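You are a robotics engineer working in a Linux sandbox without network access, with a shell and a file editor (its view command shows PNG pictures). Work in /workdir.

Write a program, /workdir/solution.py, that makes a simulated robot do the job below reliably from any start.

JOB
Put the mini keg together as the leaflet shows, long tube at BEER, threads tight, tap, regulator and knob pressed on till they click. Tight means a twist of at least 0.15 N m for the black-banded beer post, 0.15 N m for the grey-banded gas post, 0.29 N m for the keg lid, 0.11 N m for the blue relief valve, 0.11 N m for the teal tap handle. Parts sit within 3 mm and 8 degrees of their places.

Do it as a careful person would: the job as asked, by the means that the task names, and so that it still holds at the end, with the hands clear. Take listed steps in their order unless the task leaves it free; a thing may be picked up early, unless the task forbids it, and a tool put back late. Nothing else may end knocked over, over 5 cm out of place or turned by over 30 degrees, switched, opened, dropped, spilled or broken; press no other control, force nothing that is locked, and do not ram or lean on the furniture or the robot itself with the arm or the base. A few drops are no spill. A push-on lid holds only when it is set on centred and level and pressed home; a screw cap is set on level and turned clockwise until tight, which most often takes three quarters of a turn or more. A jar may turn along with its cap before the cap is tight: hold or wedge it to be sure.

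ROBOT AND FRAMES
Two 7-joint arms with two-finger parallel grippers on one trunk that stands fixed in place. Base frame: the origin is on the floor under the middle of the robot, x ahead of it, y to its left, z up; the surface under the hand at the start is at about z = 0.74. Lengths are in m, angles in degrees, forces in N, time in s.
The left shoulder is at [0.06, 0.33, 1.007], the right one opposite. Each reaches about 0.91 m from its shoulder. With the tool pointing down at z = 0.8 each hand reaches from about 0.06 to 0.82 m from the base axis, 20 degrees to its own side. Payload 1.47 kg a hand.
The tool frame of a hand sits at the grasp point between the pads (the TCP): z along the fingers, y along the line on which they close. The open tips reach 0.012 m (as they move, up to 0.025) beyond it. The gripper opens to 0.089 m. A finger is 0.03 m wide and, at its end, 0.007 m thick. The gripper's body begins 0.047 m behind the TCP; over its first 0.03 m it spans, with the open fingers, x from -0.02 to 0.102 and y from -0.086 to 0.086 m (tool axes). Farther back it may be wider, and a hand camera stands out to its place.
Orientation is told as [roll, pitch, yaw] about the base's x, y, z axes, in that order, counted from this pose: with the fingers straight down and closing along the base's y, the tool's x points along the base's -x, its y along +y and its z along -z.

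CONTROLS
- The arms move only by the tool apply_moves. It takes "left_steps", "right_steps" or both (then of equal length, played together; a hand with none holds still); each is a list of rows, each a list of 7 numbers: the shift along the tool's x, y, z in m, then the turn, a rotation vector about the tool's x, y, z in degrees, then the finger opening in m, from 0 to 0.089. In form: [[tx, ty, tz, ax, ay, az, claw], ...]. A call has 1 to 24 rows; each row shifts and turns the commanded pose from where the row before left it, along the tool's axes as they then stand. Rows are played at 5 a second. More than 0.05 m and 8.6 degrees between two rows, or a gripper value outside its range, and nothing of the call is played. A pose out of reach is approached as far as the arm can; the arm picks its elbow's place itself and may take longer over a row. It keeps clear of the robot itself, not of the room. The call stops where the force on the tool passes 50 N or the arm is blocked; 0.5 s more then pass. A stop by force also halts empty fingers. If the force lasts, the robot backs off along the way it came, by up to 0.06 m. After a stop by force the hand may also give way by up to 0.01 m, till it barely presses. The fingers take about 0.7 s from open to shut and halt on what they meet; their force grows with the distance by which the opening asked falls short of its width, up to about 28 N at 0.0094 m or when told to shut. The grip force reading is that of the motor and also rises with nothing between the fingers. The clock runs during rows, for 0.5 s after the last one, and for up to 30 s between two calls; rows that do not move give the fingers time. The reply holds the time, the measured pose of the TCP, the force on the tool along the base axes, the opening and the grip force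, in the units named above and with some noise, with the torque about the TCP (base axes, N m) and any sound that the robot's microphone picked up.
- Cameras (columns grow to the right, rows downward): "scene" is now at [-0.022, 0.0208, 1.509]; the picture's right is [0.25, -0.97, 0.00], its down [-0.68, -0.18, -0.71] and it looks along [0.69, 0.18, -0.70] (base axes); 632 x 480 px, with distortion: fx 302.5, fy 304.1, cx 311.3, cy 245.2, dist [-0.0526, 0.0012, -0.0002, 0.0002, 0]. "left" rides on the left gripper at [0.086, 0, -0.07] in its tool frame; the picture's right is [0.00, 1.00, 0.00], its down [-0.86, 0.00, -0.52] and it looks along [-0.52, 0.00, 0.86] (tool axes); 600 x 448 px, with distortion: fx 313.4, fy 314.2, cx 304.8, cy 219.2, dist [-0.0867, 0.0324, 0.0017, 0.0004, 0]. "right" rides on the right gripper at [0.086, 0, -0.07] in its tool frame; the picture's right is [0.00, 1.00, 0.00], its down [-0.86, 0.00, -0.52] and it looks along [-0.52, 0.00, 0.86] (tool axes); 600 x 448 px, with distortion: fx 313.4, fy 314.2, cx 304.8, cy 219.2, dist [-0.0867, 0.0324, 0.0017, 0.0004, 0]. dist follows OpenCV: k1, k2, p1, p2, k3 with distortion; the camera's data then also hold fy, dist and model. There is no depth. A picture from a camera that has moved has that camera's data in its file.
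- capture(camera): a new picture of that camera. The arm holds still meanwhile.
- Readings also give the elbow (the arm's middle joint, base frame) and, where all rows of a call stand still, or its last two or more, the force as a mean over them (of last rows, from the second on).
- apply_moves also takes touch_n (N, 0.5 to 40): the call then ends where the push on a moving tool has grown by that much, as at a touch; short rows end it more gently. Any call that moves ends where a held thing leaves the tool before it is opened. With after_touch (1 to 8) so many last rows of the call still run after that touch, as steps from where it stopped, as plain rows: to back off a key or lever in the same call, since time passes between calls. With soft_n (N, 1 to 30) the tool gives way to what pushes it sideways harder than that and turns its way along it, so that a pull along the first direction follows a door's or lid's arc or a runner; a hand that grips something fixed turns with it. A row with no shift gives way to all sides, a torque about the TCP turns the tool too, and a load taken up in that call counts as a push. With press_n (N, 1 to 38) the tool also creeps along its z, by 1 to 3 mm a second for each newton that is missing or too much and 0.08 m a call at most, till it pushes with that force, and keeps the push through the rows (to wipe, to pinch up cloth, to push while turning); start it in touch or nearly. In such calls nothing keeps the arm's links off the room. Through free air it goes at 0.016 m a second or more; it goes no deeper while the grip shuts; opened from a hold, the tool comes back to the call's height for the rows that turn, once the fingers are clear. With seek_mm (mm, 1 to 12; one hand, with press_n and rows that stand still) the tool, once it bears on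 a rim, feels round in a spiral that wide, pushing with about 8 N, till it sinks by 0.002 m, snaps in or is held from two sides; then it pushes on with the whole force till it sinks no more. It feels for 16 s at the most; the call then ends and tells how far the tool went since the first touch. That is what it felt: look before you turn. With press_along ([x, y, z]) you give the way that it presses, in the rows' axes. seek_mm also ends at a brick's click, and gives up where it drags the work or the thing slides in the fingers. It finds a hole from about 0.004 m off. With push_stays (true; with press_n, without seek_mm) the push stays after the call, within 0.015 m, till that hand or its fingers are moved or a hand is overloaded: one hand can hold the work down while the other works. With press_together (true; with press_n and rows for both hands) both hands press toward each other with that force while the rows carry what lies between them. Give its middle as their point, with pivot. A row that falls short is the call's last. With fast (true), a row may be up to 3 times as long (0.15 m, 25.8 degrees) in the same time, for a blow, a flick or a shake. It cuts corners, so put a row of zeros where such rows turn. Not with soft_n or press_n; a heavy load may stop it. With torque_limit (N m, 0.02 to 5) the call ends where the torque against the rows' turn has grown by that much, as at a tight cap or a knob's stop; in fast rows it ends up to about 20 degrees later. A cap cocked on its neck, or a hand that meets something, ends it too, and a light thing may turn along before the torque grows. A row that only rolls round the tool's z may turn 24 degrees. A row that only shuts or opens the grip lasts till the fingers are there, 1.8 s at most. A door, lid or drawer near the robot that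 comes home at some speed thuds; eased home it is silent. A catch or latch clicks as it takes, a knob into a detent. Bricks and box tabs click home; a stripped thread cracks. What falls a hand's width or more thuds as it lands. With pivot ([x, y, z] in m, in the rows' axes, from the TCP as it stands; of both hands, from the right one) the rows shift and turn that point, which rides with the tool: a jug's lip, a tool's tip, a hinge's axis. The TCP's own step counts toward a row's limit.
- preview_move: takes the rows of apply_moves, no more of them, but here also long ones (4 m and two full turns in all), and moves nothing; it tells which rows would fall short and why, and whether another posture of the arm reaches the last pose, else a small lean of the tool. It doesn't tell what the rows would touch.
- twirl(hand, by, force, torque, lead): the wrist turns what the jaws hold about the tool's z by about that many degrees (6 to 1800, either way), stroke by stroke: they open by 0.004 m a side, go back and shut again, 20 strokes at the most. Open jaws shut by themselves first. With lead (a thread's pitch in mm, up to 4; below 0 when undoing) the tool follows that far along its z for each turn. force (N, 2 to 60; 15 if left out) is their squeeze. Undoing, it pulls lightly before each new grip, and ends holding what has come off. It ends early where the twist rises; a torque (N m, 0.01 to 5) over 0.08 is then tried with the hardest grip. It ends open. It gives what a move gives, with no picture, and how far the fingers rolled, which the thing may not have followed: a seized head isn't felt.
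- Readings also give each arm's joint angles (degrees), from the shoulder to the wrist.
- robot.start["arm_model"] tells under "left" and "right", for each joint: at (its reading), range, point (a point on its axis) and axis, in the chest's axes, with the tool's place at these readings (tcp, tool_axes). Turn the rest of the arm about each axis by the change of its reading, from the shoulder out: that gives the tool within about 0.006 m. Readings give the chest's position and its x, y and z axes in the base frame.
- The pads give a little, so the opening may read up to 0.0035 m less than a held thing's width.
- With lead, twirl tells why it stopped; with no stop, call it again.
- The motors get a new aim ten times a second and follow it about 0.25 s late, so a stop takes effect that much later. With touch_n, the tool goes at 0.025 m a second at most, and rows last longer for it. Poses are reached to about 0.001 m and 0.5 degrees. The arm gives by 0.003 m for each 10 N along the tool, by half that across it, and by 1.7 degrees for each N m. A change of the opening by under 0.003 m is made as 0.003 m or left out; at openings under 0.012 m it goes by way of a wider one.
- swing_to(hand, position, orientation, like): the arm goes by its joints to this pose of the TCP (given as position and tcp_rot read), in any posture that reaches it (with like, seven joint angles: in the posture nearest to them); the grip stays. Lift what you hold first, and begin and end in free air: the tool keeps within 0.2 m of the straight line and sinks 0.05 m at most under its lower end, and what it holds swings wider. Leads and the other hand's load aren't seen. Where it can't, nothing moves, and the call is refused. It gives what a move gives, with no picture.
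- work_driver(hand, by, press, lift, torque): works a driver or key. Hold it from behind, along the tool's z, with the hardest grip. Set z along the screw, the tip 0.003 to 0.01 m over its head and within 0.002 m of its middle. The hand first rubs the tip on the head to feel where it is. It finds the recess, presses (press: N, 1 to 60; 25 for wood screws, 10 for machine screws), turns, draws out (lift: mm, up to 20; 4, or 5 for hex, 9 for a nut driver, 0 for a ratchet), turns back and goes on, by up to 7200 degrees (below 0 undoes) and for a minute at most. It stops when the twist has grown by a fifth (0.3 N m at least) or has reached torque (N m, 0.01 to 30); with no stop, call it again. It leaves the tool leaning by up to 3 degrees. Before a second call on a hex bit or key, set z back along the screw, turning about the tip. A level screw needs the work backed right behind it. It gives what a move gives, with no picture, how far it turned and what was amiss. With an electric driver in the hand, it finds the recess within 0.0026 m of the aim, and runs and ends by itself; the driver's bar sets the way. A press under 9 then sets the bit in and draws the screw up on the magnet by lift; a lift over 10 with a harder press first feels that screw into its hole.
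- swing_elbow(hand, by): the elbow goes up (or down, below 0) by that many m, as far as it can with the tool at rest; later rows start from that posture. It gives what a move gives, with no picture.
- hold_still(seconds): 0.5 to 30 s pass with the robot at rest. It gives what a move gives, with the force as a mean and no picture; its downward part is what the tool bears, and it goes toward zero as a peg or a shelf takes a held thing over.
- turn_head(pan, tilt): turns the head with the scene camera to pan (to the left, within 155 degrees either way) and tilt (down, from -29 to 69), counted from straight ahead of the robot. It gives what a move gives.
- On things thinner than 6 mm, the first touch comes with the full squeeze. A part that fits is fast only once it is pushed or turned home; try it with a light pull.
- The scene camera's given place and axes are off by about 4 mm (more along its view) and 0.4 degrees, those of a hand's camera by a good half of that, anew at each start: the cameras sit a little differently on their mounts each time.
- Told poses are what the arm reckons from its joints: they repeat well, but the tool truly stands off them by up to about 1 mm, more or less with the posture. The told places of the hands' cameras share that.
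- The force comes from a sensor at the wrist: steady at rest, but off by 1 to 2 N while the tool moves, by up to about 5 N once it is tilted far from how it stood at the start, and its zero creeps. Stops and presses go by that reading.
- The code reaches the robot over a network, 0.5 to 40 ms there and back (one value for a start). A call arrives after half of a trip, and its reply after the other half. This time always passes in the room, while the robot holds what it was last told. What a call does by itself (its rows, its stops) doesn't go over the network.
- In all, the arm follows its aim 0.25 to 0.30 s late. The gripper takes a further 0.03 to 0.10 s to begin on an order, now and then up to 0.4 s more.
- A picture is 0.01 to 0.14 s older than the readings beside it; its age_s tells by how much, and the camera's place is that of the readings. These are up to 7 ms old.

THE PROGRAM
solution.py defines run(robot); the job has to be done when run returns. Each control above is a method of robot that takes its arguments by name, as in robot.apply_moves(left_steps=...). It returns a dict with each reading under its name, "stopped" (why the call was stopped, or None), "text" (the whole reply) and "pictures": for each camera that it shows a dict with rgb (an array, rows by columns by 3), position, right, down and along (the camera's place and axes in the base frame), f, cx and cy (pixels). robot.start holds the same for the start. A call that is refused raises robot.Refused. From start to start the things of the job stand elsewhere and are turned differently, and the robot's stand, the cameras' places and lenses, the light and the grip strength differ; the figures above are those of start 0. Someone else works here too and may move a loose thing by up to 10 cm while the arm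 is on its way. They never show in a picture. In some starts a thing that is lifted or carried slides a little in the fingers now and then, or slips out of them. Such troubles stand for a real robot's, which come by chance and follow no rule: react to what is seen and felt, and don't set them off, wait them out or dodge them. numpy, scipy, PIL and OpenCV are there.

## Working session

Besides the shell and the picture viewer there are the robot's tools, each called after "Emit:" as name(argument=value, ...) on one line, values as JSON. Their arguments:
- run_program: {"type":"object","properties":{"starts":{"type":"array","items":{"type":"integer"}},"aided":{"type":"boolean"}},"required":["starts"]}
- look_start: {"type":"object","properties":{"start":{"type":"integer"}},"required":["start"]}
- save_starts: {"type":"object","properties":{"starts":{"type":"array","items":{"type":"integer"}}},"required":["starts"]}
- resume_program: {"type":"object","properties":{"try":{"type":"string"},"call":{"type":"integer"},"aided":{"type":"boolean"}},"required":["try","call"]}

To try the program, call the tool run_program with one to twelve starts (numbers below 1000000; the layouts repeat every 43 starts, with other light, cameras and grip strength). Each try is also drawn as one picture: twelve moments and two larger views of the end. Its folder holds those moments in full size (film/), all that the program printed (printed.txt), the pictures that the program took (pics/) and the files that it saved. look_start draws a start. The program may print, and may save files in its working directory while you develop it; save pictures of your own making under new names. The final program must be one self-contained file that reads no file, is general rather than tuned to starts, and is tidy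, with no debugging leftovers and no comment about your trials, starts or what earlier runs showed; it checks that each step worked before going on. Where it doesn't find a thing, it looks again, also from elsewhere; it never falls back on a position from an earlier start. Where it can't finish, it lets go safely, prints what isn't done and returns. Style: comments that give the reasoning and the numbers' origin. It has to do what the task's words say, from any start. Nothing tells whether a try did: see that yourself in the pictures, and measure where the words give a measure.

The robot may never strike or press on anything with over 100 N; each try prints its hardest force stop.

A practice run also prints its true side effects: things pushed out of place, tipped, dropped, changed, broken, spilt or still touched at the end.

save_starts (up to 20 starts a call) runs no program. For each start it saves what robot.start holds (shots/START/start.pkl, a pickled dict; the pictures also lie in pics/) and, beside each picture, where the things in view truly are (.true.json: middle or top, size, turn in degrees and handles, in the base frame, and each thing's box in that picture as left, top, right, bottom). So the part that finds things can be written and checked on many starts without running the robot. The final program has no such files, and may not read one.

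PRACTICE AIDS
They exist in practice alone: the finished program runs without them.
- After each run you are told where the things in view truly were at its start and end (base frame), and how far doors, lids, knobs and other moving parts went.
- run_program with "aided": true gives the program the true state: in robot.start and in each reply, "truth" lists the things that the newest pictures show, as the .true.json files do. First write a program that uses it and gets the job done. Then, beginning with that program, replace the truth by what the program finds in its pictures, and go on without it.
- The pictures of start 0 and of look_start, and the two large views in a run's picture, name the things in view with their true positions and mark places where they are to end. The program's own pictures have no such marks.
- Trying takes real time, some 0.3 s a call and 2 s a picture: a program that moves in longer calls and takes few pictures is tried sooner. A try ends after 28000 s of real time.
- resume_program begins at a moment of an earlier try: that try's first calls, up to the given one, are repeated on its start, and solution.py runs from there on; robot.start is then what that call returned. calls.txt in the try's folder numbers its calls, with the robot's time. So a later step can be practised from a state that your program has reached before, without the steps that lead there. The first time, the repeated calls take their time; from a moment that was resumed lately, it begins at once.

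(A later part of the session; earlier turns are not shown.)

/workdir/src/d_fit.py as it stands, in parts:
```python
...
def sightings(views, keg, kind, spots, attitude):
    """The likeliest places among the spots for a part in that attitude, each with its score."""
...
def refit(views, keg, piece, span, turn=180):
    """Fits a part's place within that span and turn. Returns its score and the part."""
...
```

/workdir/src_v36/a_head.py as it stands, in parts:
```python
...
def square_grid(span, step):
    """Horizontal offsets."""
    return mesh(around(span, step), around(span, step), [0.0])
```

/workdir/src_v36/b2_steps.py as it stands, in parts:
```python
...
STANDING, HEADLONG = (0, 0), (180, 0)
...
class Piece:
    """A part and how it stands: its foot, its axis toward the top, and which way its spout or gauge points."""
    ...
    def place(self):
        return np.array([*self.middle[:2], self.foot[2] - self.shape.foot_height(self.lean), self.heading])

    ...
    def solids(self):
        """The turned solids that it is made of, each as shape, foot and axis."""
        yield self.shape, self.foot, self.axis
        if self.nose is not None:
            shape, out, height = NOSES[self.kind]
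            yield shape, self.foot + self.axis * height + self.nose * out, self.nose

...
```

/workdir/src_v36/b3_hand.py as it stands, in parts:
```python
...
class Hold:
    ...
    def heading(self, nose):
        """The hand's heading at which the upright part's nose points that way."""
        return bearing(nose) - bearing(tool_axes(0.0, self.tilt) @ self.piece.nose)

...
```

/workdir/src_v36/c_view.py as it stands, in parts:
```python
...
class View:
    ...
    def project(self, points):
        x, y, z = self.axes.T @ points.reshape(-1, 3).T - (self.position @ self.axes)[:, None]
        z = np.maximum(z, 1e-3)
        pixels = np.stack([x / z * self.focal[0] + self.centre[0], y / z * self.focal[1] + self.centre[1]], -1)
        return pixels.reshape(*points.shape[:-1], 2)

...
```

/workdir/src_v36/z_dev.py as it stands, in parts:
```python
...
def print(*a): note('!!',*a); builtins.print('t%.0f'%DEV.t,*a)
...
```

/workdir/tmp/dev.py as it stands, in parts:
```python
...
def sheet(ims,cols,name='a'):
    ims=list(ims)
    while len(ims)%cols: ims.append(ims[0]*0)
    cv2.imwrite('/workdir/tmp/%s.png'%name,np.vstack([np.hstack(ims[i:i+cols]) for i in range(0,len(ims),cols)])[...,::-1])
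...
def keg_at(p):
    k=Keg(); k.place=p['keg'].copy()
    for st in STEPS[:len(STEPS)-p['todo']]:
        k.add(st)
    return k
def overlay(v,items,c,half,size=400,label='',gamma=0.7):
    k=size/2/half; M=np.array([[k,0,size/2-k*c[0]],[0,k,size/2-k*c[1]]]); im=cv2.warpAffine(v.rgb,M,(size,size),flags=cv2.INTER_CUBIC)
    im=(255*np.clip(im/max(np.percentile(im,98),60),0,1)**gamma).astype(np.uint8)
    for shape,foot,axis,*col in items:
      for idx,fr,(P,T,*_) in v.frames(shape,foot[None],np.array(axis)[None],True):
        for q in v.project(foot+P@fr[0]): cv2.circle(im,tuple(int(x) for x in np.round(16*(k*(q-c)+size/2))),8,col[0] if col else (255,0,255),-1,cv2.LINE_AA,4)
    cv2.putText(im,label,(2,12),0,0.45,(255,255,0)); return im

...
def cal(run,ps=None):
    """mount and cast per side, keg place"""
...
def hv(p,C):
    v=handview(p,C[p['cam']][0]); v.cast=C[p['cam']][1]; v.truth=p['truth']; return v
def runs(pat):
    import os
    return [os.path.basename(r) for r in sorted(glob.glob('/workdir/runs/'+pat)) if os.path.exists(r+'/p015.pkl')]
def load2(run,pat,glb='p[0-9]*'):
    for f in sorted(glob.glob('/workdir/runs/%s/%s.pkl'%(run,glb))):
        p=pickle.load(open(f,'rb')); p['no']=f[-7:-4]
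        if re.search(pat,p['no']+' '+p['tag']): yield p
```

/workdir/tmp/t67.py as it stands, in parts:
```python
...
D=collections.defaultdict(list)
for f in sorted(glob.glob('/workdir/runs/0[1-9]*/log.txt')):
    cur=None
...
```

```bash
cd /workdir && for r in 58 52; do echo == $r; grep -B9 -A4 'fell short' runs/038_start$r/log.txt | grep -v -E '^stock|pic ' | cut -c1-220; done; grep -c 'FINISH gasket' runs/03[3-7]*/log.txt | tr '\n' ' ' | sed 's/runs\///g; s/\/log.txt//g'
```

```text
== 58
#436 t743.0 l seat n1  0.5366 0.0654 0.9485 h-70.7 t47.6 F-1.5,0.6,-1.9  g56.7/25 q3=40 q7=-105 
#437 t744.2 l seat n3 touch_=7.0 0.5368 0.0652 0.9527 h-70.6 t47.6 F-1.5,1.0,-1.9  g56.7/25 q3=40 q7=-104 
#438 t747.9 l fly n16  0.4867 0.0495 1.0536 h-0.2 t20.1 F-1.2,0.8,-1.9  g56.7/24 q3=72 q7=13 
      keg [ 0.5489  0.0509 -0.2853] err [-0.1  0.9] yaw -90.0
#440 t750.8 l swing_elbow n0 by=0.3 0.4868 0.0497 1.0534 h-0.2 t20.1 F-1.3,0.7,-2.2  g56.7/24 q3=51 q7=37 
#441 t754.5 l fly n16  0.5279 0.1042 0.9627 h-67.3 t48.2 F-1.2,-0.8,7.7  g56.7/24 q3=1 q7=-106 
#442 t755.4 l swing_elbow n0 by=0.3 0.5279 0.1042 0.9627 h-67.3 t48.2 F-1.2,-0.7,7.7  g56.7/25 q3=1 q7=-106 
#443 t756.5 l fly n3  0.5279 0.1040 0.9621 h-67.7 t48.0 F0.5,-2.2,14.6  g56.7/25 q3=1 q7=-106 
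!! lid: the arm fell short
#444 t762.1 l fly n24  0.4963 -0.0946 1.0110 h7.6 t29.8 F-1.2,0.7,-2.1  g56.7/25 q3=6 q7=76 
#445 t772.0 l lower n24 touch_=4.0 0.4967 -0.0936 0.7782 h7.5 t30.3 F-1.2,0.6,-2.3  g56.7/24 q3=-1 q7=100 
#446 t773.2 l lower n4 touch_=4.0 0.4969 -0.0937 0.7699 h7.6 t30.2 F-1.5,0.7,-2.4  g56.7/25 q3=-2 q7=101 row 2: 
#447 t774.1 l let_go n1  0.4969 -0.0939 0.7700 h7.6 t30.2 F-1.3,0.7,-1.4  g68.3/0 q3=-2 q7=101 
--
      SET False aim err [-7.3  1.4] foot z 0.9160
#496 t876.7 l seat n1  0.5490 0.0517 0.9407 h56.0 t17.2 F-5.6,1.4,4.0  g57.2/23 q3=-24 q7=94 
#497 t878.0 l seat n4 touch_=7.0 0.5501 0.0527 0.9449 h55.9 t17.4 F-1.4,1.2,-2.9  g57.2/22 q3=-25 q7=95 
#498 t880.3 l fly n9  0.5170 0.0091 0.9715 h52.4 t17.9 F-1.4,1.1,-2.9  g57.2/23 q3=-22 q7=97 
      sight: in hand moved [-4.  0. -2.] lean 23.9 0.0 keg moved [0. 0.] site [ 0.  -0.4] true-believed [ 2.7  0.3 -3.2] tilt 13
#500 t885.6 l fly n23  0.5273 0.1090 0.9649 h-67.2 t42.4 F-8.7,3.6,24.0  g57.2/23 q3=-79 q7=-59 
#501 t887.0 l swing_elbow n0 by=0.3 0.5302 0.1131 0.9552 h-66.9 t42.1 F5.2,3.9,3.7  g56.7/23 q3=-71 q7=-89 
#502 t888.1 l fly n3  0.5299 0.1131 0.9551 h-66.9 t42.1 F12.7,5.3,8.7  g57.2/23 q3=-71 q7=-89 
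!! lid: the arm fell short
#503 t893.6 l fly n24  0.4740 -0.0977 0.7889 h-158.5 t-7.9 F-1.3,1.0,-2.3  g56.7/22 q3=-45 q7=-129 
#504 t894.6 l fly n2  0.4934 -0.0932 0.7958 h-157.5 t-10.0 F-1.1,1.1,-2.5  g56.7/23 q3=-46 q7=-128 
#505 t896.3 l lower n7 touch_=6.0 0.4939 -0.0928 0.7827 h-157.5 t-10.0 F-1.3,1.2,-2.7  g56.7/23 q3=-44 q7=-128 row 6: 
#506 t897.2 l release n1  0.4942 -0.0931 0.7839 h-157.5 t-10.0 F-1.3,1.0,-1.7  g67.5/0 q3=-44 q7=-128 
== 52
      CAUGHT False
#444 t872.0 r seat n1  0.6475 -0.0997 0.9487 h-5.2 t25.3 F0.9,-0.2,-1.8  g56.8/27 q3=-0 q7=44 
#445 t872.7 r seat n1 touch_=7.0 0.6475 -0.0997 0.9488 h-5.2 t25.3 F1.0,-0.1,-1.7  g56.8/27 q3=-0 q7=44 
#446 t876.2 r fly n15  0.6166 -0.1476 0.9675 h52.7 t24.8 F0.8,0.9,-1.8  g56.8/28 q3=10 q7=-53 
      sight: in hand moved [-2.3  0.  -1.6] lean 20.5 0.0 keg moved [ 0.3 -0.2] site [ 0.  -0.6] true-believed [ 1.7 -0.5 -5.2] tilt 14
#448 t879.1 r fly n11  0.6306 -0.1605 0.9572 h67.8 t45.8 F6.5,4.2,9.7  g56.8/28 q3=13 q7=-102 
#449 t879.9 r swing_elbow n0 by=0.3 0.6306 -0.1605 0.9571 h67.9 t45.8 F6.3,4.0,9.7  g56.8/28 q3=13 q7=-102 
#450 t881.1 r fly n3  0.6302 -0.1607 0.9564 h67.8 t46.1 F15.8,7.8,18.4  g56.8/27 q3=13 q7=-103 
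!! lid: the arm fell short
#451 t885.9 r fly n21  0.5503 -0.2871 0.7788 h21.7 t-2.6 F0.5,0.5,0.1  g56.8/28 q3=5 q7=-16 
#452 t886.8 r swing_elbow n0 by=0.3 0.5503 -0.2871 0.7788 h21.7 t-2.6 F0.4,0.6,-0.5  g56.8/27 q3=5 q7=-16 
#453 t887.9 r fly n3  0.5704 -0.2859 0.7942 h22.7 t-0.1 F0.8,0.9,-1.4  g56.8/27 q3=5 q7=-16 
#454 t889.7 r lower n7 touch_=6.0 0.5707 -0.2861 0.7781 h22.7 t-0.0 F0.3,0.5,-0.2  g56.8/27 q3=4 q7=-16 row 7: 
033_start14:1 033_start15:1 033_start16:0 033_start17:0 033_start18:1 033_start4:0 034_start20:0 034_start22:0 034_start23:1 034_start24:1 035_start0:0 035_start19:0 035_start25:0 035_start27:0 035_start28:0 035_start29:0 035_start30:0 035_start31:0 036_start44:0 036_start45:0 036_start46:0 036_start47:0 036_start53:0 036_start56:0 036_start60:0 036_start64:0 037_start44:0 037_start45:0 037_start46:1 037_start47:0 037_start48:0 037_start49:0 037_start56:0 037_start64:0 
```

```bash
cd /workdir && awk '/DROP lid/{c++} c==1' runs/038_start58/log.txt | grep -E '== plan|!!|confirm|keg \[' | head -32 | cut -c1-170; echo; awk '/DROP lid/{c++} c==1' runs/038_start52/log.txt | grep -E '== plan|!!|confirm|keg \[|SET' | head -32 | cut -c1-170; echo; awk '/FAILED valve/{c++} c==1' runs/038_start59/log.txt | grep -E '== plan|!!|confirm|keg \[|SET|pic.*appr' | head -24 | cut -c1-170
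```

```text
!! DROP lid [ 0.5  -0.1   0.99]
!! lid: dropped
      keg [ 0.5493  0.0508 -0.4953] err [0.3 0.8] yaw -90.0
stock [('lid', [0.502, -0.094, 0.74], 0), ('valve', [0.404, -0.092, 0.74], 0), ('tap', [0.544, -0.119, 0.74], 0), ('regulator', [0.581, -0.26, 0.74], 0), ('handle', [0.62
== plan lid left cost 6.8 tilt 45 width 58 pick [ 0.4978 -0.0949  0.7681  7.5    45.    ] place [  0.5476   0.0548   0.9411 292.5     45.    ]
      confirm err [-0.2  0.3  0. ] nose None moved 2.0
      keg [ 0.5489  0.0509 -0.2853] err [-0.1  0.9] yaw -90.0
!! lid: the arm fell short
      keg [ 0.5489  0.0511 -0.0753] err [-0.1  1.1] yaw -90.0
stock [('lid', [0.494, -0.092, 0.74], 0), ('valve', [0.404, -0.092, 0.74], 0), ('tap', [0.544, -0.12, 0.74], 0), ('regulator', [0.581, -0.26, 0.74], 0), ('handle', [0.623
== plan lid left cost 4.0 tilt -10 width 58 pick [  0.4941  -0.0921   0.766  202.5    -10.    ] place [  0.5485   0.0507   0.939   45.     -10.    ]
      confirm err [-0.4 -0.1  0. ] nose None moved 2.0
      keg [0.5489 0.0511 0.0447] err [-0.1  1.1] yaw -90.0
!! lid: the arm fell short
      keg [0.5431 0.054  3.7347] err [-0.9  1. ] yaw -86.0
stock [('lid', [0.504, -0.087, 0.74], 0), ('valve', [0.403, -0.092, 0.74], 0), ('tap', [0.543, -0.119, 0.74], 0), ('regulator', [0.582, -0.26, 0.74], 0), ('handle', [0.62
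!! no plan lid [-0.039 -0.141  0.74 ]
      keg [0.5501 0.0514 6.9447] err [-0.9  0.4] yaw -83.0
!! no plan lid [-0.046 -0.138  0.74 ]
!! lid: the fingers met something on the way down
      keg [0.5506 0.0515 6.9447] err [-0.4  0.5] yaw -83.0
!! FAILED lid dev stop
!! SKIP valve
== plan tap right cost 1.1 tilt -5 width 27 pick [  0.5428  -0.1192   0.784  -84.      -5.    ] place [   0.5586   -0.016     0.972  -353.0553   -5.    ]
      confirm err [ 0.  -0.5  0. ] nose 1.0 moved 2.0
!! DROP tap [ 0.54 -0.11  1.02]
!! tap: dropped
      keg [0.5506 0.0516 6.9447] err [-0.4  0.6] yaw -83.0
!! LYING tap [0.532, -0.079, 0.765] 45 MISSED
stock [('regulator', [0.582, -0.26, 0.74], 0), ('handle', [0.624, -0.344, 0.74], 0), ('knob', [0.398, -0.202, 0.74], 0)] keg [0.5506 0.0516 6.9447] leaflet [ 0.7741  0.10
!! LYING tap [0.532, -0.079, 0.765] 45 MISSED
stock [('regulator', [0.581, -0.26, 0.74], 0), ('handle', [0.623, -0.343, 0.74], 0), ('knob', [0.398, -0.202, 0.74], 0)] keg [0.5506 0.0516 6.9447] leaflet [ 0.7741  0.10

!! DROP lid [ 0.57 -0.28  1.  ]
!! lid: dropped
      keg [ 0.6496 -0.1042 -1.748 ] err [-0.4  0.8] yaw -92.0
stock [('lid', [0.57, -0.286, 0.74], 0), ('valve', [0.776, 0.031, 0.74], 0), ('tap', [0.702, -0.254, 0.74], 0), ('regulator', [0.771, -0.37, 0.74], 0), ('handle', [0.506,
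== plan lid right cost 0.6 tilt 0 width 58 pick [ 0.5699 -0.2858  0.7637 22.5     0.    ] place [ 0.6496 -0.1042  0.9367 52.5     0.    ]
      confirm err [-0.7  0.4  0. ] nose None moved 1.0
      SET False aim err [-8.7  3.9] foot z 0.9166
      keg [ 0.6494 -0.1042 -1.748 ] err [-0.6  0.8] yaw -92.0
      SET False aim err [11.4  1.1] foot z 0.9193
      SET True aim err [-5.5  2.2] foot z 0.9152
!! lid: the arm fell short
      keg [ 0.6489 -0.1112 -6.038 ] err [-0.1  0.8] yaw -96.0
stock [('lid', [0.563, -0.288, 0.74], 0), ('valve', [0.776, 0.031, 0.74], 0), ('tap', [0.701, -0.254, 0.74], 0), ('regulator', [0.771, -0.37, 0.74], 0), ('handle', [0.506
== plan lid right cost 0.6 tilt 0 width 58 pick [ 0.5632 -0.2878  0.7637 22.5     0.    ] place [ 0.6489 -0.1112  0.9367 45.      0.    ]
      confirm err [-0.6 -0.7  0. ] nose None moved 1.0
      SET False aim err [ 1.2 -5.8] foot z 0.9211
      keg [ 0.6491 -0.1108 -6.038 ] err [0.1 1.2] yaw -96.0
      SET False aim err [-3.7 -1.7] foot z 0.9172
      SET True aim err [-2.1  1.4] foot z 0.9144
      SET True aim err [1.6 0. ] foot z 0.9097
      confirm err [ 1.2  0.1 -0.7] nose None moved 0.0
      keg [ 0.6491 -0.111  -6.158 ] err [0.1 1. ] yaw -96.0
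!! OK lid 371s
== plan valve left cost 4.0 tilt 25 width 21 pick [  0.774    0.0324   0.7765 322.5     25.    ] place [  0.6467  -0.1107   0.9585 352.5     25.    ]
      confirm err [-0.4  0.9  0. ] nose None moved 1.0
!! DROP valve [0.75 0.01 1.01]
!! valve: dropped
      keg [ 0.6486 -0.1103 -5.828 ] err [-0.4  1.7] yaw -96.0
!! LYING valve [0.782, 0.07, 0.75] 180 MISSED
stock [('valve', [0.78, 0.07, 0.74], 0), ('tap', [0.701, -0.254, 0.74], 0), ('regulator', [0.771, -0.37, 0.74], 0), ('handle', [0.507, -0.403, 0.74], 0), ('knob', [0.563,
== plan valve left cost 5.9 tilt 25 width 21 pick [  0.7777   0.0711   0.7765 337.5     25.    ] place [  0.6462  -0.11     0.9585 352.5     25.    ]
      confirm err [-1.2  0.6 21. ] nose None moved 2.0

!! FAILED valve dev stop
== plan tap right cost 2.4 tilt -20 width 27 pick [  0.5172  -0.09     0.7864 -90.     -20.    ] place [   0.5575   -0.0127    0.9744 -176.3422  -20.    ]
#751   pic 178 approach tap
      confirm err [0.1 1.1 0. ] nose 98.0 moved 1.0
!! BAD CONFIRM tap
== plan tap right cost 5.1 tilt -10 width 8 pick [  0.5175  -0.089    0.8205 -65.     -10.    ] place [   0.5588   -0.0126    1.0085 -251.3422  -10.    ]
#753   pic 179 approach tap
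      confirm err [-0.2  0.1  0. ] nose 1.0 moved 1.0
== plan tap right cost 2.4 tilt -20 width 27 pick [  0.5173  -0.0913   0.7864 -87.     -20.    ] place [   0.5575   -0.0127    0.9744 -176.3422  -20.    ]
#755   pic 180 approach tap
      confirm err [0.1 1.8 0. ] nose 98.0 moved 0.0
!! BAD CONFIRM tap
== plan tap right cost 5.2 tilt -10 width 8 pick [  0.5175  -0.0883   0.8205 -65.     -10.    ] place [   0.5588   -0.0126    1.0085 -251.3422  -10.    ]
#757   pic 181 approach tap
      confirm err [-0.2  1.5  0. ] nose 0.0 moved 2.0
== plan tap right cost 2.4 tilt -20 width 27 pick [  0.5173  -0.0899   0.7864 -88.     -20.    ] place [   0.5575   -0.0127    0.9744 -176.3422  -20.    ]
#759   pic 182 approach tap
      confirm err [-0.6  1.1  0. ] nose 100.0 moved 1.0
!! BAD CONFIRM tap
== plan tap right cost 5.4 tilt -10 width 8 pick [  0.5168  -0.089    0.8205 -63.     -10.    ] place [   0.5588   -0.0126    1.0085 -251.3422  -10.    ]
#761   pic 183 approach tap
      confirm err [0.4 0.1 0. ] nose 0.0 moved 1.0
== plan tap right cost 2.4 tilt -20 width 27 pick [  0.5179  -0.0913   0.7864 -88.     -20.    ] place [   0.5575   -0.0127    0.9744 -176.3422  -20.    ]
#763   pic 184 approach tap
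```

```bash
cd /workdir && cat > tmp/t87.py <<'E'
exec(open('/workdir/tmp/dev.py').read())
ims=[]
for a in sys.argv[1:]:
    run,nos=a.split(':'); run=runs(run)[0]; C=cal(run,list(load2(run,'','p0[01]*')))
    for no in nos.split(','):
        p=next(load2(run,'','p'+no)); v=hv(p,C); keg=keg_at(p); kind=p['tag'].split(' ',1)[1]
        q=[Piece(*x) for x in p['loose'] if x[0]==kind][0]
        s,f=refit([v],keg,q,0.008,12); alt=sightings([v],keg,kind,q.place[:3]+square_grid(0.004,0.004),STANDING)
        print(run,no,'%.2f'%s,f.heading.round(),[(round(a,2),b.heading.round()) for a,b in alt])
        items=[(sh,ft,ax) for sh,ft,ax in f.solids()]+[(sh,ft,ax,(0,255,0)) for sh,ft,ax in list(alt[0][1].solids())[1:]]
        ims.append(overlay(v,items,v.project(q.middle),130,400,no))
sheet(ims,4)
E
grep -B3 'BAD CONFIRM tap' runs/037_start48/log.txt | grep pic; grep -B3 'BAD CONFIRM regulator' runs/038_start54/log.txt | grep pic;  python3 tmp/t87.py 038_start59:178,179
```

```text
#316   pic 057 approach tap
#864   pic 235 approach regulator
038_start59 178 0.27 -177.0 [(np.float64(0.28), np.float64(-178.0))]
038_start59 179 0.21 -79.0 [(np.float64(0.31), np.float64(-177.0))]
```

```bash
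cd /workdir && ls && wc -l src/* && cat tmp/build.sh && cat tmp/ed.py
```

```text
pics
runs
shots
solution.py
src
src_v24
src_v27
src_v28pre
src_v29
src_v31
src_v33
src_v34
src_v35
src_v36
start0
tmp
    68 src/a_head.py
   141 src/b1_shape.py
   122 src/b2_steps.py
   151 src/b3_hand.py
   140 src/c_view.py
   391 src/d_fit.py
   227 src/e_arm.py
   280 src/f_plan.py
   568 src/g_job.py
   157 src/z_dev.py
  2245 total
#!/bin/sh
# usage: build.sh final | dev [True|False]
cd /workdir
if [ "$1" = final ]; then cat src/[a-y]*.py > solution.py; else (cat src/[a-z]*.py; echo "CHEAT=${2:-False}"; [ -n "$3" ] && cat $3) > solution.py; fi
python3 -c "import ast;ast.parse(open('solution.py').read())" && wc -l solution.py
def sub(f,a,b,cnt=1):
    f='/workdir/src/'+f; s=open(f).read(); assert a in s,(f,a); open(f,'w').write(s.replace(a,b,cnt))
def cut(f,a,b,new):
    """replace from the start of a up to the start of b"""
    f='/workdir/src/'+f; s=open(f).read(); i=s.index(a); j=s.index(b,i+1) if b else len(s); open(f,'w').write(s[:i]+new+s[j:])
```

```bash
cd /workdir && cat src/a_head.py src/b1_shape.py src/b2_steps.py src/b3_hand.py
```

```text
"""Assembles the mini keg in the leaflet's order with two arms and their hand cameras.

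Every part is a turned solid. It is found by matching its outline and paint in pictures, taken with a
grip that is planned round the other things, looked at again over its place, set down by touch, and
then screwed tight or pressed home. Lengths are in m, angles in degrees. The sizes of the keg and its
parts were measured on the kit; those of the robot come from its description.
"""
from collections import namedtuple
from contextlib import suppress
from functools import cached_property, lru_cache

import cv2
import numpy as np
from scipy.optimize import least_squares, linear_sum_assignment
from scipy.spatial.transform import Rotation

MM = 0.001
UP = np.array([0.0, 0.0, 1.0])
TABLE = 0.74


class Mishap(Exception):
    """A step did not go as planned; it is tried again after a new look."""


def wrap(angle):
    return (angle + 180.0) % 360.0 - 180.0


def unit(v):
    return v / np.maximum(np.linalg.norm(v, axis=-1, keepdims=True), 1e-12)


def level(azimuth):
    """Horizontal unit vector(s) at an azimuth."""
    a = np.radians(azimuth)
    return np.stack([np.cos(a), np.sin(a), 0 * a], -1)


def level_frames(azimuths):
    """For each azimuth, the rows ahead, left and up."""
    return np.stack([level(azimuths), level(azimuths + 90), level(azimuths) * 0 + UP], 1)


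def bearing(v):
    return np.degrees(np.arctan2(v[..., 1], v[..., 0]))


def at_height(point, z):
    return np.array([point[0], point[1], z])


def apart(a, b):
    """Horizontal distance."""
    return np.linalg.norm(a[..., :2] - b[..., :2], axis=-1)


def mesh(*lines):
    return np.stack(np.meshgrid(*lines, indexing="ij"), -1).reshape(-1, len(lines))


def around(span, step):
    return np.arange(-round(span / step), round(span / step) + 1) * step


def square_grid(span, step):
    """Horizontal offsets."""
    return mesh(around(span, step), around(span, step), [0.0])


# ---------------------------------------------------------------------------------------------- shapes

PAINTS = ["steel", "dark", "grey", "band", "white", "red", "blue", "teal", "yellow"]


class Shape:
    """A turned solid. Bands are (top, radius below, radius above, paint) in mm from the foot up;
    bores are the radii of the openings in its foot and its top."""

    def __init__(self, bands, bores=(0, 0), ring=False):
        lows = [0] + [band[0] for band in bands[:-1]]
        self.bands = [(z * MM, top * MM, r0 * MM, r1 * MM, paint) for z, (top, r0, r1, paint) in zip(lows, bands)]
        self.bores = [r * MM for r in bores]
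        self.ring = ring
        self.height = self.bands[-1][1]
        self.radius = max(max(band[2:4]) for band in self.bands)
        self.templates = {}

    def radius_at(self, z):
        heights = [h for band in self.bands for h in (band[0], band[1] - 1e-6)]
        return np.interp(z, heights, [r for band in self.bands for r in band[2:4]], left=0, right=0)

    def foot_height(self, lean):
        """How high its foot is over the surface that it rests on, leaning that far from upright."""
        sine, cosine = abs(np.sin(np.radians(lean))), np.cos(np.radians(lean))
        return max(max(r0 * sine - z0 * cosine, r1 * sine - z1 * cosine) for z0, z1, r0, r1, _ in self.bands)

    def skin(self, foot, axis):
        """Rings of points over the surface."""
        first = unit(np.cross(axis, level(90.0) if abs(axis[2]) > 0.5 else UP))
        ring = level(np.arange(0, 360, 30.0)) @ [first, np.cross(axis, first), axis]
        return foot + np.vstack([ring * max(r0, r1) + axis * z for z0, z1, r0, r1, _ in self.bands
                                 for z in np.linspace(z0, z1, 2 + int((z1 - z0) / 0.03))])

    def in_sight(self, points, eye):
        """Marches from each point toward the eye and tells whether the solid is out of the way."""
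        rays = points[:, None] + unit(eye - points)[:, None] * np.geomspace(0.7 * MM, 0.15, 24)[:, None]
        return (np.hypot(rays[..., 0], rays[..., 1]) > self.radius_at(rays[..., 2]) - 0.1 * MM).all(1)

    def outline(self, eye, spacing):
        """Points and tangents on the contours and rims seen from an eye in the shape's xz plane."""
        points, tangents = [], []

        def facing(z, r, slope, cosine):
            return eye[0] * cosine - r - slope * (eye[2] - z) > 0

        def rim(z, r, slopes=None):
            count = max(8, int(2 * np.pi * r / spacing))
            out = level((np.arange(count) + 0.5) * 360 / count)
            if slopes:  # a smooth joint shows only where the surface turns away there
                out = out[facing(z, r, slopes[0], out[:, 0]) != facing(z, r, slopes[1], out[:, 0])]
            points.append(out * r + UP * z)
            tangents.append(np.cross(UP, out) * 2 * np.pi * r / count)

        below = None
        for z0, z1, r0, r1, paint in self.bands:
            slope, count = (r1 - r0) / (z1 - z0), min(14, max(1, round((z1 - z0) / spacing)))
            z = z0 + (np.arange(count) + 0.5) * (z1 - z0) / count
            cosine = (r0 + slope * (eye[2] - z0)) / max(eye[0], 1e-6)
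            for side in (-1, 1) if abs(cosine) < 1 else ():
                out = level(side * np.degrees(np.arccos(cosine)))
                points.append(np.outer(r0 + slope * (z - z0), out) + np.outer(z, UP))
                tangents.append(np.tile((out * slope + UP) * (z1 - z0) / count, (count, 1)))
            step = below is not None and abs(below[0] - r0) > 0.4 * MM
            rim(z0, r0, (below[1], slope) if below and not step and below[2] == paint else None)
            if step:
                rim(z0, below[0])
            below = (r1, slope, paint)
        rim(self.height, below[0])
        for z, r in zip((0, self.height), self.bores):
            if r:
                rim(z, r)
        points, tangents = np.vstack(points), np.vstack(tangents)
        seen = self.in_sight(points, eye)
        return points[seen], tangents[seen]

    def patches(self, eye, count):
        """Points spread evenly over what the eye sees of the surface, with normals and paints."""
        rings = []  # height, radius, normal's radial and axial part, area, paint
        inner = self.bores[0]
        rings += [] if self.ring or not inner else [(0, inner / 2, 0, -1, inner ** 2, "dark")]
        below = "dark"
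        for z0, z1, r0, r1, paint in self.bands + [(self.height, self.height, self.bores[1], 0, None)]:
            for share in (0.3, 0.7):
                r = inner + share * (r0 - inner)
                rings.append((z0, r, 0, np.sign(inner - r0), r * abs(r0 - inner), paint if r0 > inner else below))
                if paint:
                    r = r0 + share * (r1 - r0)
                    rings.append((z0 + share * (z1 - z0), r, 1, (r0 - r1) / (z1 - z0), r * (z1 - z0), paint))
            inner, below = r1, paint
        if self.bores[1] and not self.ring:
            rings.append((self.height, self.bores[1] / 2, 0, 1, self.bores[1] ** 2, "dark"))
        out = level(np.arange(7.5, 360, 15.0))
        points = np.vstack([out * r + UP * z for z, r, *_ in rings])
        normals = np.vstack([(out * radial + UP * axial) * area for _, _, radial, axial, area, _ in rings])
        paints = np.repeat([PAINTS.index(ring[5] or "dark") for ring in rings], len(out))
        shown = np.maximum((normals * unit(eye - points)).sum(1), 0) * self.in_sight(points, eye)
        picks = np.searchsorted(np.cumsum(shown), (np.arange(count) + 0.5) / count * shown.sum())
        return points[picks], unit(normals[picks]), paints[picks]

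    def template(self, angle, distance, fine):
        """Outline and patches for an eye at this angle (degrees) off the axis and this distance from the middle."""
        key = (angle, distance, fine)
        if key not in self.templates:
            eye = UP * self.height / 2 + distance * np.array([np.sin(np.radians(angle)), 0, np.cos(np.radians(angle))])
            spacing = max(self.radius / 3, 3 * MM) / (2.5 if fine else 1)
            self.templates[key] = self.outline(eye, spacing) + self.patches(eye, 48 if fine else 20)
        return self.templates[key]


def tube_shape(length):
    return Shape([(length - 5, 3.8, 3.8, "steel"), (length, 7, 7, "steel")], (2.6, 2.6))


POST = Shape([(18, 12.9, 12.9, "steel"), (25, 10.8, 10.8, "band"), (37, 9.7, 9.7, "steel"), (40, 9.7, 8, "steel")], (7, 3))
SHAPES = {
    "long tube": tube_shape(145),
    "short tube": tube_shape(39),
    "poppet": Shape([(8, 2.3, 2.3, "white"), (17, 6.4, 6.4, "steel"), (19, 6.2, 6.2, "white"), (25, 6.2, 3, "white")]),
    "gas post": POST,
    "beer post": POST,
    "gasket": Shape([(6, 29, 29, "red")], (24, 24), ring=True),
    "lid": Shape([(18, 29, 29, "steel")], (23, 4.2)),
    "valve": Shape([(6, 3.5, 3.5, "yellow"), (18, 10.5, 10.5, "blue"), (21, 10.5, 8, "blue")]),
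    "tap": Shape([(14, 15.8, 15.8, "dark"), (31, 13.5, 13.5, "dark"), (50.8, 10.5, 10.5, "steel"),
                  (52.5, 10.5, 8.7, "steel"), (64, 3.7, 3.7, "steel")], (10, 0)),
    "regulator": Shape([(14, 15.9, 15.9, "grey"), (31.4, 13.4, 13.4, "grey"), (50, 13.7, 13.7, "steel"),
                        (52.3, 13.7, 12.3, "steel"), (63.5, 4, 4, "yellow")], (10, 0)),
    "handle": Shape([(10, 10.5, 10.5, "teal"), (45, 10.5, 13, "teal"), (51.5, 13, 12.3, "teal"), (55, 12.3, 7.5, "teal")],
                    (4.5, 0)),
    "knob": Shape([(10, 14, 14, "yellow"), (15, 14, 12.5, "yellow")], (3.7, 0)),
}
PORT = Shape([(12, 8, 8, "steel")], (0, 4.3))
NECK = Shape([(16, 23, 23, "steel")], (0, 19.7))
BARREL = Shape([(168, 102, 102, "steel")], (0, 97))
FLANGE = Shape([(12, 8, 8, "steel"), (17, 7, 7, "steel")], (0, 2.6))  # a port with its tube in
# What sticks out sideways: its shape, how far from the axis it begins and at what height.
NOSES = {"tap": (Shape([(36, 4.2, 4.2, "steel")]), 11 * MM, 42 * MM),
         "regulator": (Shape([(11, 11, 11, "steel")]), 14 * MM, 41 * MM)}


# ---------------------------------------------------------------------------------------------- the job

DECK = 0.9  # the keg's top plate
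STAND = 0.768  # top of the block that holds the long tube and the poppets
# Places across the keg, to the left of its neck as seen from the front, where the labels are.
BEER, MIDDLE, GAS = -0.068, 0.0, 0.068

# Heights of a part's foot: where it meets what takes it, where it comes to rest when set on, and where it ends.
# A thread has its pitch and the twist that the job asks for.
Step = namedtuple("Step", "kind site entry rest home fixing pitch twist", defaults=(None, 0, 0))
STEPS = [
    Step("long tube", BEER, 0.912, 0.772, 0.772),
    Step("short tube", GAS, 0.912, 0.878, 0.878),
    Step("poppet", BEER, 0.917, 0.909, 0.909),
    Step("poppet", GAS, 0.917, 0.909, 0.909),
    Step("gas post", GAS, 0.934, 0.9045, 0.900, "screw", 1.5 * MM, 0.15),
    Step("beer post", BEER, 0.934, 0.9045, 0.900, "screw", 1.5 * MM, 0.15),
    Step("gasket", MIDDLE, 0.916, 0.915, 0.900),
    Step("lid", MIDDLE, 0.916, 0.913, 0.906, "screw", 3 * MM, 0.29),
    Step("valve", MIDDLE, 0.924, 0.922, 0.918, "screw", 1.1 * MM, 0.11),
    Step("tap", BEER, 0.940, 0.928, 0.927, "snap"),
    Step("regulator", GAS, 0.940, 0.928, 0.927, "snap"),
    Step("handle", BEER, 0.991, 0.9855, 0.979, "screw", 3 * MM, 0.11),
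    Step("knob", GAS, 0.991, 0.980, 0.979, "snap"),
]

# How each part is taken, in mm: its width between the pads, and how high over its foot the fingers'
# lowest corner stays. That is as low as the place on the keg allows: the posts' fingers pass over the
# keg's rim, and the tubes hang by their flanges. The gasket is taken by its wall, so it stays round.
GRIPS = {"long tube": (14, 137), "short tube": (14, 31), "poppet": (12, 10), "gas post": (25, 10.5),
         "beer post": (25, 10.5), "gasket": (9.5, 2.7), "lid": (58, 2.5), "valve": (21, 7.5), "tap": (27, 18),
         "regulator": (28, 18), "handle": (26, 26), "knob": (28, 3)}
PINS = {"tap": (8, 53.5), "regulator": (7, 53.5)}
# The same for a part that lies. The fingers have to clear the table as it lies and as it stands; the regulator
# is taken across its gauge.
LYING = {"long tube": (14, 121), "short tube": (14, 15), "poppet": (12.5, -2), "gas post": (25, 1.5), "beer post": (25, 1.5),
         "lid": (58, 1.5), "valve": (21, 1.5), "tap": (31.6, 1), "regulator": (38.7, 15), "handle": (25, 12), "knob": (28, 1.5)}
# An attitude is how far a part leans from upright, and how far its spout or gauge is then rolled up from its left.
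# Those in which a fallen part comes to rest follow from its outline; the long tube can also lean on its stand.
STANDING, HEADLONG = (0, 0), (180, 0)
FALLEN = {"long tube": [(89, 0), (103, 0), (77, 0)], "short tube": [(85, 0), HEADLONG], "poppet": [(90, 0), HEADLONG],
          "gas post": [(93, 0)], "beer post": [(93, 0)], "gasket": [], "lid": [(90, 0)], "valve": [(92, 0)],
          "tap": [(98, -8), (98, -172), (98, 90)], "regulator": [(93.5, -8), (93.5, -172), (73.5, -90)],
          "handle": [(87, 0)], "knob": [(90, 0)]}
STUBBY = ("lid", "valve", "knob")  # these look much the same on their heads
TOPPLERS = ("long tube", "short tube", "poppet")  # too slender to be stood up on the table
IN_STAND = {"long tube": 0.748, "poppet": 0.760}  # height of the foot
WALL = 24.2 * MM  # from the gasket's middle to the middle between two flat pads on its wall


def resting(kind, places, attitude):
    """Feet, axes and noses of a part at rest. A place is the point of the surface under its middle, and the heading it leans toward."""
    shape, (lean, roll) = SHAPES[kind], np.radians(attitude)
    ahead, left = level(places[..., 3]), level(places[..., 3] + 90)
    feet = places[..., :3] - ahead * np.sin(lean) * shape.height / 2 + UP * shape.foot_height(attitude[0])
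    axes = ahead * np.sin(lean) + UP * np.cos(lean)
    return feet, axes, left * np.cos(roll) + np.cross(axes, left) * np.sin(roll) if kind in NOSES else None


class Piece:
    """A part and how it stands: its foot, its axis toward the top, and which way its spout or gauge points."""

    def __init__(self, kind, foot, axis=UP, nose=None):
        self.kind, self.shape = kind, SHAPES[kind]
        self.foot, self.axis, self.nose = foot, axis, nose
        self.score = 1.0  # how well it was seen
        self.pallor = 0.0  # of a post's band

    @classmethod
    def at(cls, kind, place, attitude):
        return cls(kind, *resting(kind, place, attitude))

    @property
    def middle(self):
        return self.foot + self.axis * self.shape.height / 2

    @property
    def upright(self):
        return self.axis[2] > 0.5

    @property
    def lying(self):
        return abs(self.axis[2]) <= 0.5

    @property
    def heading(self):
        return bearing(self.axis) if self.nose is None or self.lying else bearing(self.nose) - 90

    @property
    def lean(self):
        return np.degrees(np.arctan2(self.axis @ level(self.heading), self.axis[2]))

    @property
    def attitude(self):
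        left = level(self.heading + 90)
        nose = left if self.nose is None else self.nose
        return self.lean, np.degrees(np.arctan2(nose @ np.cross(self.axis, left), nose @ left))

    @property
    def place(self):
        return np.array([*self.middle[:2], self.foot[2] - self.shape.foot_height(self.lean), self.heading])

    def moved(self, turn, shift):
        return Piece(self.kind, turn @ self.foot + shift, turn @ self.axis, None if self.nose is None else turn @ self.nose)

    def solids(self):
        """The turned solids that it is made of, each as shape, foot and axis."""
        yield self.shape, self.foot, self.axis
        if self.nose is not None:
            shape, out, height = NOSES[self.kind]
            yield shape, self.foot + self.axis * height + self.nose * out, self.nose

    def points(self):
        return np.vstack([shape.skin(foot, axis) for shape, foot, axis in self.solids()])

    def columns(self):
        """What it takes up, as columns from the table: the ends of a line, a radius round it, a top."""
        for shape, foot, axis in self.solids():
            top = foot + axis * shape.height
            yield [*foot[:2], *top[:2], shape.radius, max(foot[2], top[2]) + shape.radius * np.hypot(*axis[:2])]


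# ---------------------------------------------------------------------------------------------- the hand
# A pose is x, y, z of the TCP, the heading of the side that bears the camera, and the tilt of the
# fingers from straight down toward that heading. So the fingers always close along a level line.

CAMERA = np.array([0.086, 0.0, -0.07])
CAMERA_AXES = np.array([[0, 1, 0], [-0.856, 0, -0.517], [-0.517, 0, 0.856]]).T  # right, down, along
SHUT_TIP = np.array([0.015, 0.0, 0.0224])  # the middle of the shut fingers' front edge, as the camera sees it
REACH = 0.638  # of the 0.648 that upper arm and forearm span
WRIST = 163  # how far the last joint may be planned to turn
TILTS = (-35.5, 65.5)  # beyond these the camera or the box on the back comes lower than the finger tips


def tool_axes(heading, tilt):
    ahead, angle = level(heading), np.radians(tilt)[..., None]
    x, z = np.cos(angle) * ahead + np.sin(angle) * UP, np.sin(angle) * ahead - np.cos(angle) * UP
    return np.stack([x, np.cross(z, x), z], -1)


def axes_of(poses):
    return tool_axes(poses[..., 3], poses[..., 4])


def shifted(poses, shift):
    return poses + np.append(shift, [0, 0])


def tip_depth(gap):
    """How far the finger tips reach beyond the TCP: they ride on 55 mm links, 12 mm beyond it when open."""
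    return np.sqrt(0.055 ** 2 - (gap / 2 - 0.009) ** 2) - 0.030


def finger_boxes(gap):
    """The fingers as boxes (low corner, high corner) in the tool frame, measured from the pad's face and tip."""
    boxes = []
    for half, inner, outer, back, front in ((15, 0, 7, 10, 0), (15, 0, 11, 38, 10), (14, 1, 22, 48, 38),
                                            (14, 3, 36, 59, 48), (10, 3, 49, 85, 59)):
        box = np.array([[-half, inner, -back], [half, outer, -front]]) * MM + [0, gap / 2, tip_depth(gap)]
        boxes += [box, np.sort(box * [1, -1, 1], axis=0)]
    return boxes


# The gripper's body in two steps, the box on its back, the camera and its bracket, the round wrist as a cross.
BODY_BOXES = np.array([[[-23, -53, -85], [23, 53, -46]], [[-30, -50, -180], [30, 50, -85]],
                       [[-55, -16, -118], [-30, 16, -80]], [[76, -14, -97], [110, 14, -64]],
                       [[40, -6, -120], [76, 6, -96]], [[-39, -16, -290], [39, 16, -130]],
                       [[-28, -30, -290], [28, 30, -180]]]) * MM


def corners(box):
    return mesh(*box.T)


@lru_cache(None)
def hand_points(gap):
    """Points over the hand's surface, closer together than what it can meet there is wide: a part, or at the tips the keg's rim."""
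    points = []
    for box in finger_boxes(gap) + list(BODY_BOXES):
        spacing = 0.006 if box[0, 2] > 0 else 0.016 if box[1, 2] > -0.07 else 0.028
        grid = mesh(*[np.linspace(low, high, 2 + int((high - low) / spacing)) for low, high in box.T])
        points.append(grid[((grid == box[0]) | (grid == box[1])).any(1)])
    return np.vstack(points)


def clearance(points, columns):
    """For each set of points, the least distance to the columns; below 0 inside one."""
    least = np.full(len(points), 0.1)
    x, y, z = np.moveaxis(points.astype(np.float32), -1, 0)
    lowest = z.min(1)
    for x0, y0, x1, y1, radius, top in columns:
        near = np.flatnonzero(lowest < top + 0.04)
        dx, dy, run_x, run_y = x[near] - x0, y[near] - y0, x1 - x0, y1 - y0
        share = np.clip((dx * run_x + dy * run_y) / (run_x ** 2 + run_y ** 2 + 1e-9), 0, 1)
        beside, above = np.hypot(dx - share * run_x, dy - share * run_y) - radius, z[near] - top
        distance = np.hypot(beside.clip(0), above.clip(0)) + np.maximum(beside, above).clip(None, 0)
        least[near] = np.minimum(least[near], distance.min(1))
    return least


class Hold:
    """A part in the frame of a hand that takes it with this tilt. The part leans toward
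    the hand's heading, and its spout or gauge is turned from that heading."""

    def __init__(self, kind, tilt, grip=None, turn=None, lean=0.0):
        shape, (self.width, self.lowest) = SHAPES[kind], np.multiply(grip or GRIPS[kind], MM)
        # Open, the pads leave 7 mm to each side. From the rise on, the tips are over the part and its foot shows.
        self.opening = self.width + 0.014
        self.rise = max(0.035, shape.height - self.lowest + 0.015)
        self.clear = shape.height - self.lowest + 0.003  # the least rise that takes the tips off the part
        up, back = tool_axes(0.0, tilt).T @ UP, tool_axes(0.0, tilt + lean).T
        axis, nose = back @ UP, None if turn is None else back @ level(turn)
        if abs(axis @ up) > 0.5:
            # A tilted pad takes the part near its lower corner: 15 mm over that, the axis is as far from its side as from its tip.
            way = -1 if tilt < 0 else 1
            ahead, corner = way * tool_axes(0.0, tilt)[0], np.array([-0.015 * way, WALL * shape.ring, tip_depth(self.width)])
            foot = corner + ahead * 0.015 * np.tan(np.radians(45 - abs(tilt))) - up * (self.lowest - shape.foot_height(lean))
        else:
            tips = mesh([-0.015, 0.015], [0], [tip_depth(self.width)])
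            offset = (shape.radius_at(self.lowest + 0.02) - self.width / 2) * nose[1] if kind == "regulator" else 0
            foot = np.linalg.solve([axis, up, [0, 1, 0]], [(tips @ axis).min() - self.lowest,
                                                           (tips @ up).min() - shape.radius / 6 + shape.foot_height(lean), offset])
        self.piece = Piece(kind, foot, axis, nose)

    @property
    def tilt(self):
        """The hand's tilt at which the part is upright."""
        return np.degrees(np.arctan2(self.piece.axis[0], -self.piece.axis[2]))

    def heading(self, nose):
        """The hand's heading at which the upright part's nose points that way."""
        return bearing(nose) - bearing(tool_axes(0.0, self.tilt) @ self.piece.nose)

    def poses(self, feet, headings, leans=0.0):
        """The hand's poses that put the part on these feet."""
        tilts = wrap(np.full(len(headings), self.tilt) - leans)
        return np.column_stack([feet - tool_axes(headings, tilts) @ self.piece.foot, headings, tilts])

    def choices(self, piece):
        """All poses of the hand in which the held part is where that one is."""
        if piece.lying:
            return self.poses(piece.foot, piece.heading + np.array([0, 180.0]), piece.lean * np.array([1, -1]))
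        headings = np.arange(0, 360, 7.5) if self.piece.nose is None else np.array([self.heading(piece.nose)])
        return self.poses(piece.foot, headings, piece.lean)

    def draw_in(self, piece):
        """The pads draw the part to their middle; along them it stays where it was seen."""
        self.piece = Piece(piece.kind, np.array([piece.foot[0], self.piece.foot[1], piece.foot[2]]), unit(piece.axis * [1, 0, 1]), piece.nose)
        return self.piece


class Clutch(Hold):
    """A hold from any side, round that share of the part's length. The part turns in it as
    it will and may have any width, so it only serves to get the part out into the open."""
    tilt = 0.0

    def __init__(self, piece, tilt, skew, share):
        super().__init__(piece.kind, tilt, (GRIPS[piece.kind][0], 1.2))
        axes, self.tilt, self.skew, self.width = tool_axes(piece.heading + skew, tilt), tilt, skew, None
        under = at_height(piece.foot + piece.axis * share * piece.shape.height, piece.place[2])
        ahead, aside, _ = level_frames(np.array([piece.heading + skew]))[0] @ (piece.points() - under).T
        right, left = np.percentile(aside[abs(ahead) < 0.03], [0, 100])
        under += level(piece.heading + skew + 90) * (left + right) / 2
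        self.opening, self.rise = left - right + 0.01, 2 * piece.shape.radius + 0.02
        self.piece = piece.moved(axes.T, self.piece.foot * [1, 0, 1] - axes.T @ under)

    def choices(self, piece):
        return self.poses(piece.foot, np.array([piece.heading + self.skew]))

    def draw_in(self, piece):
        return self.piece
```

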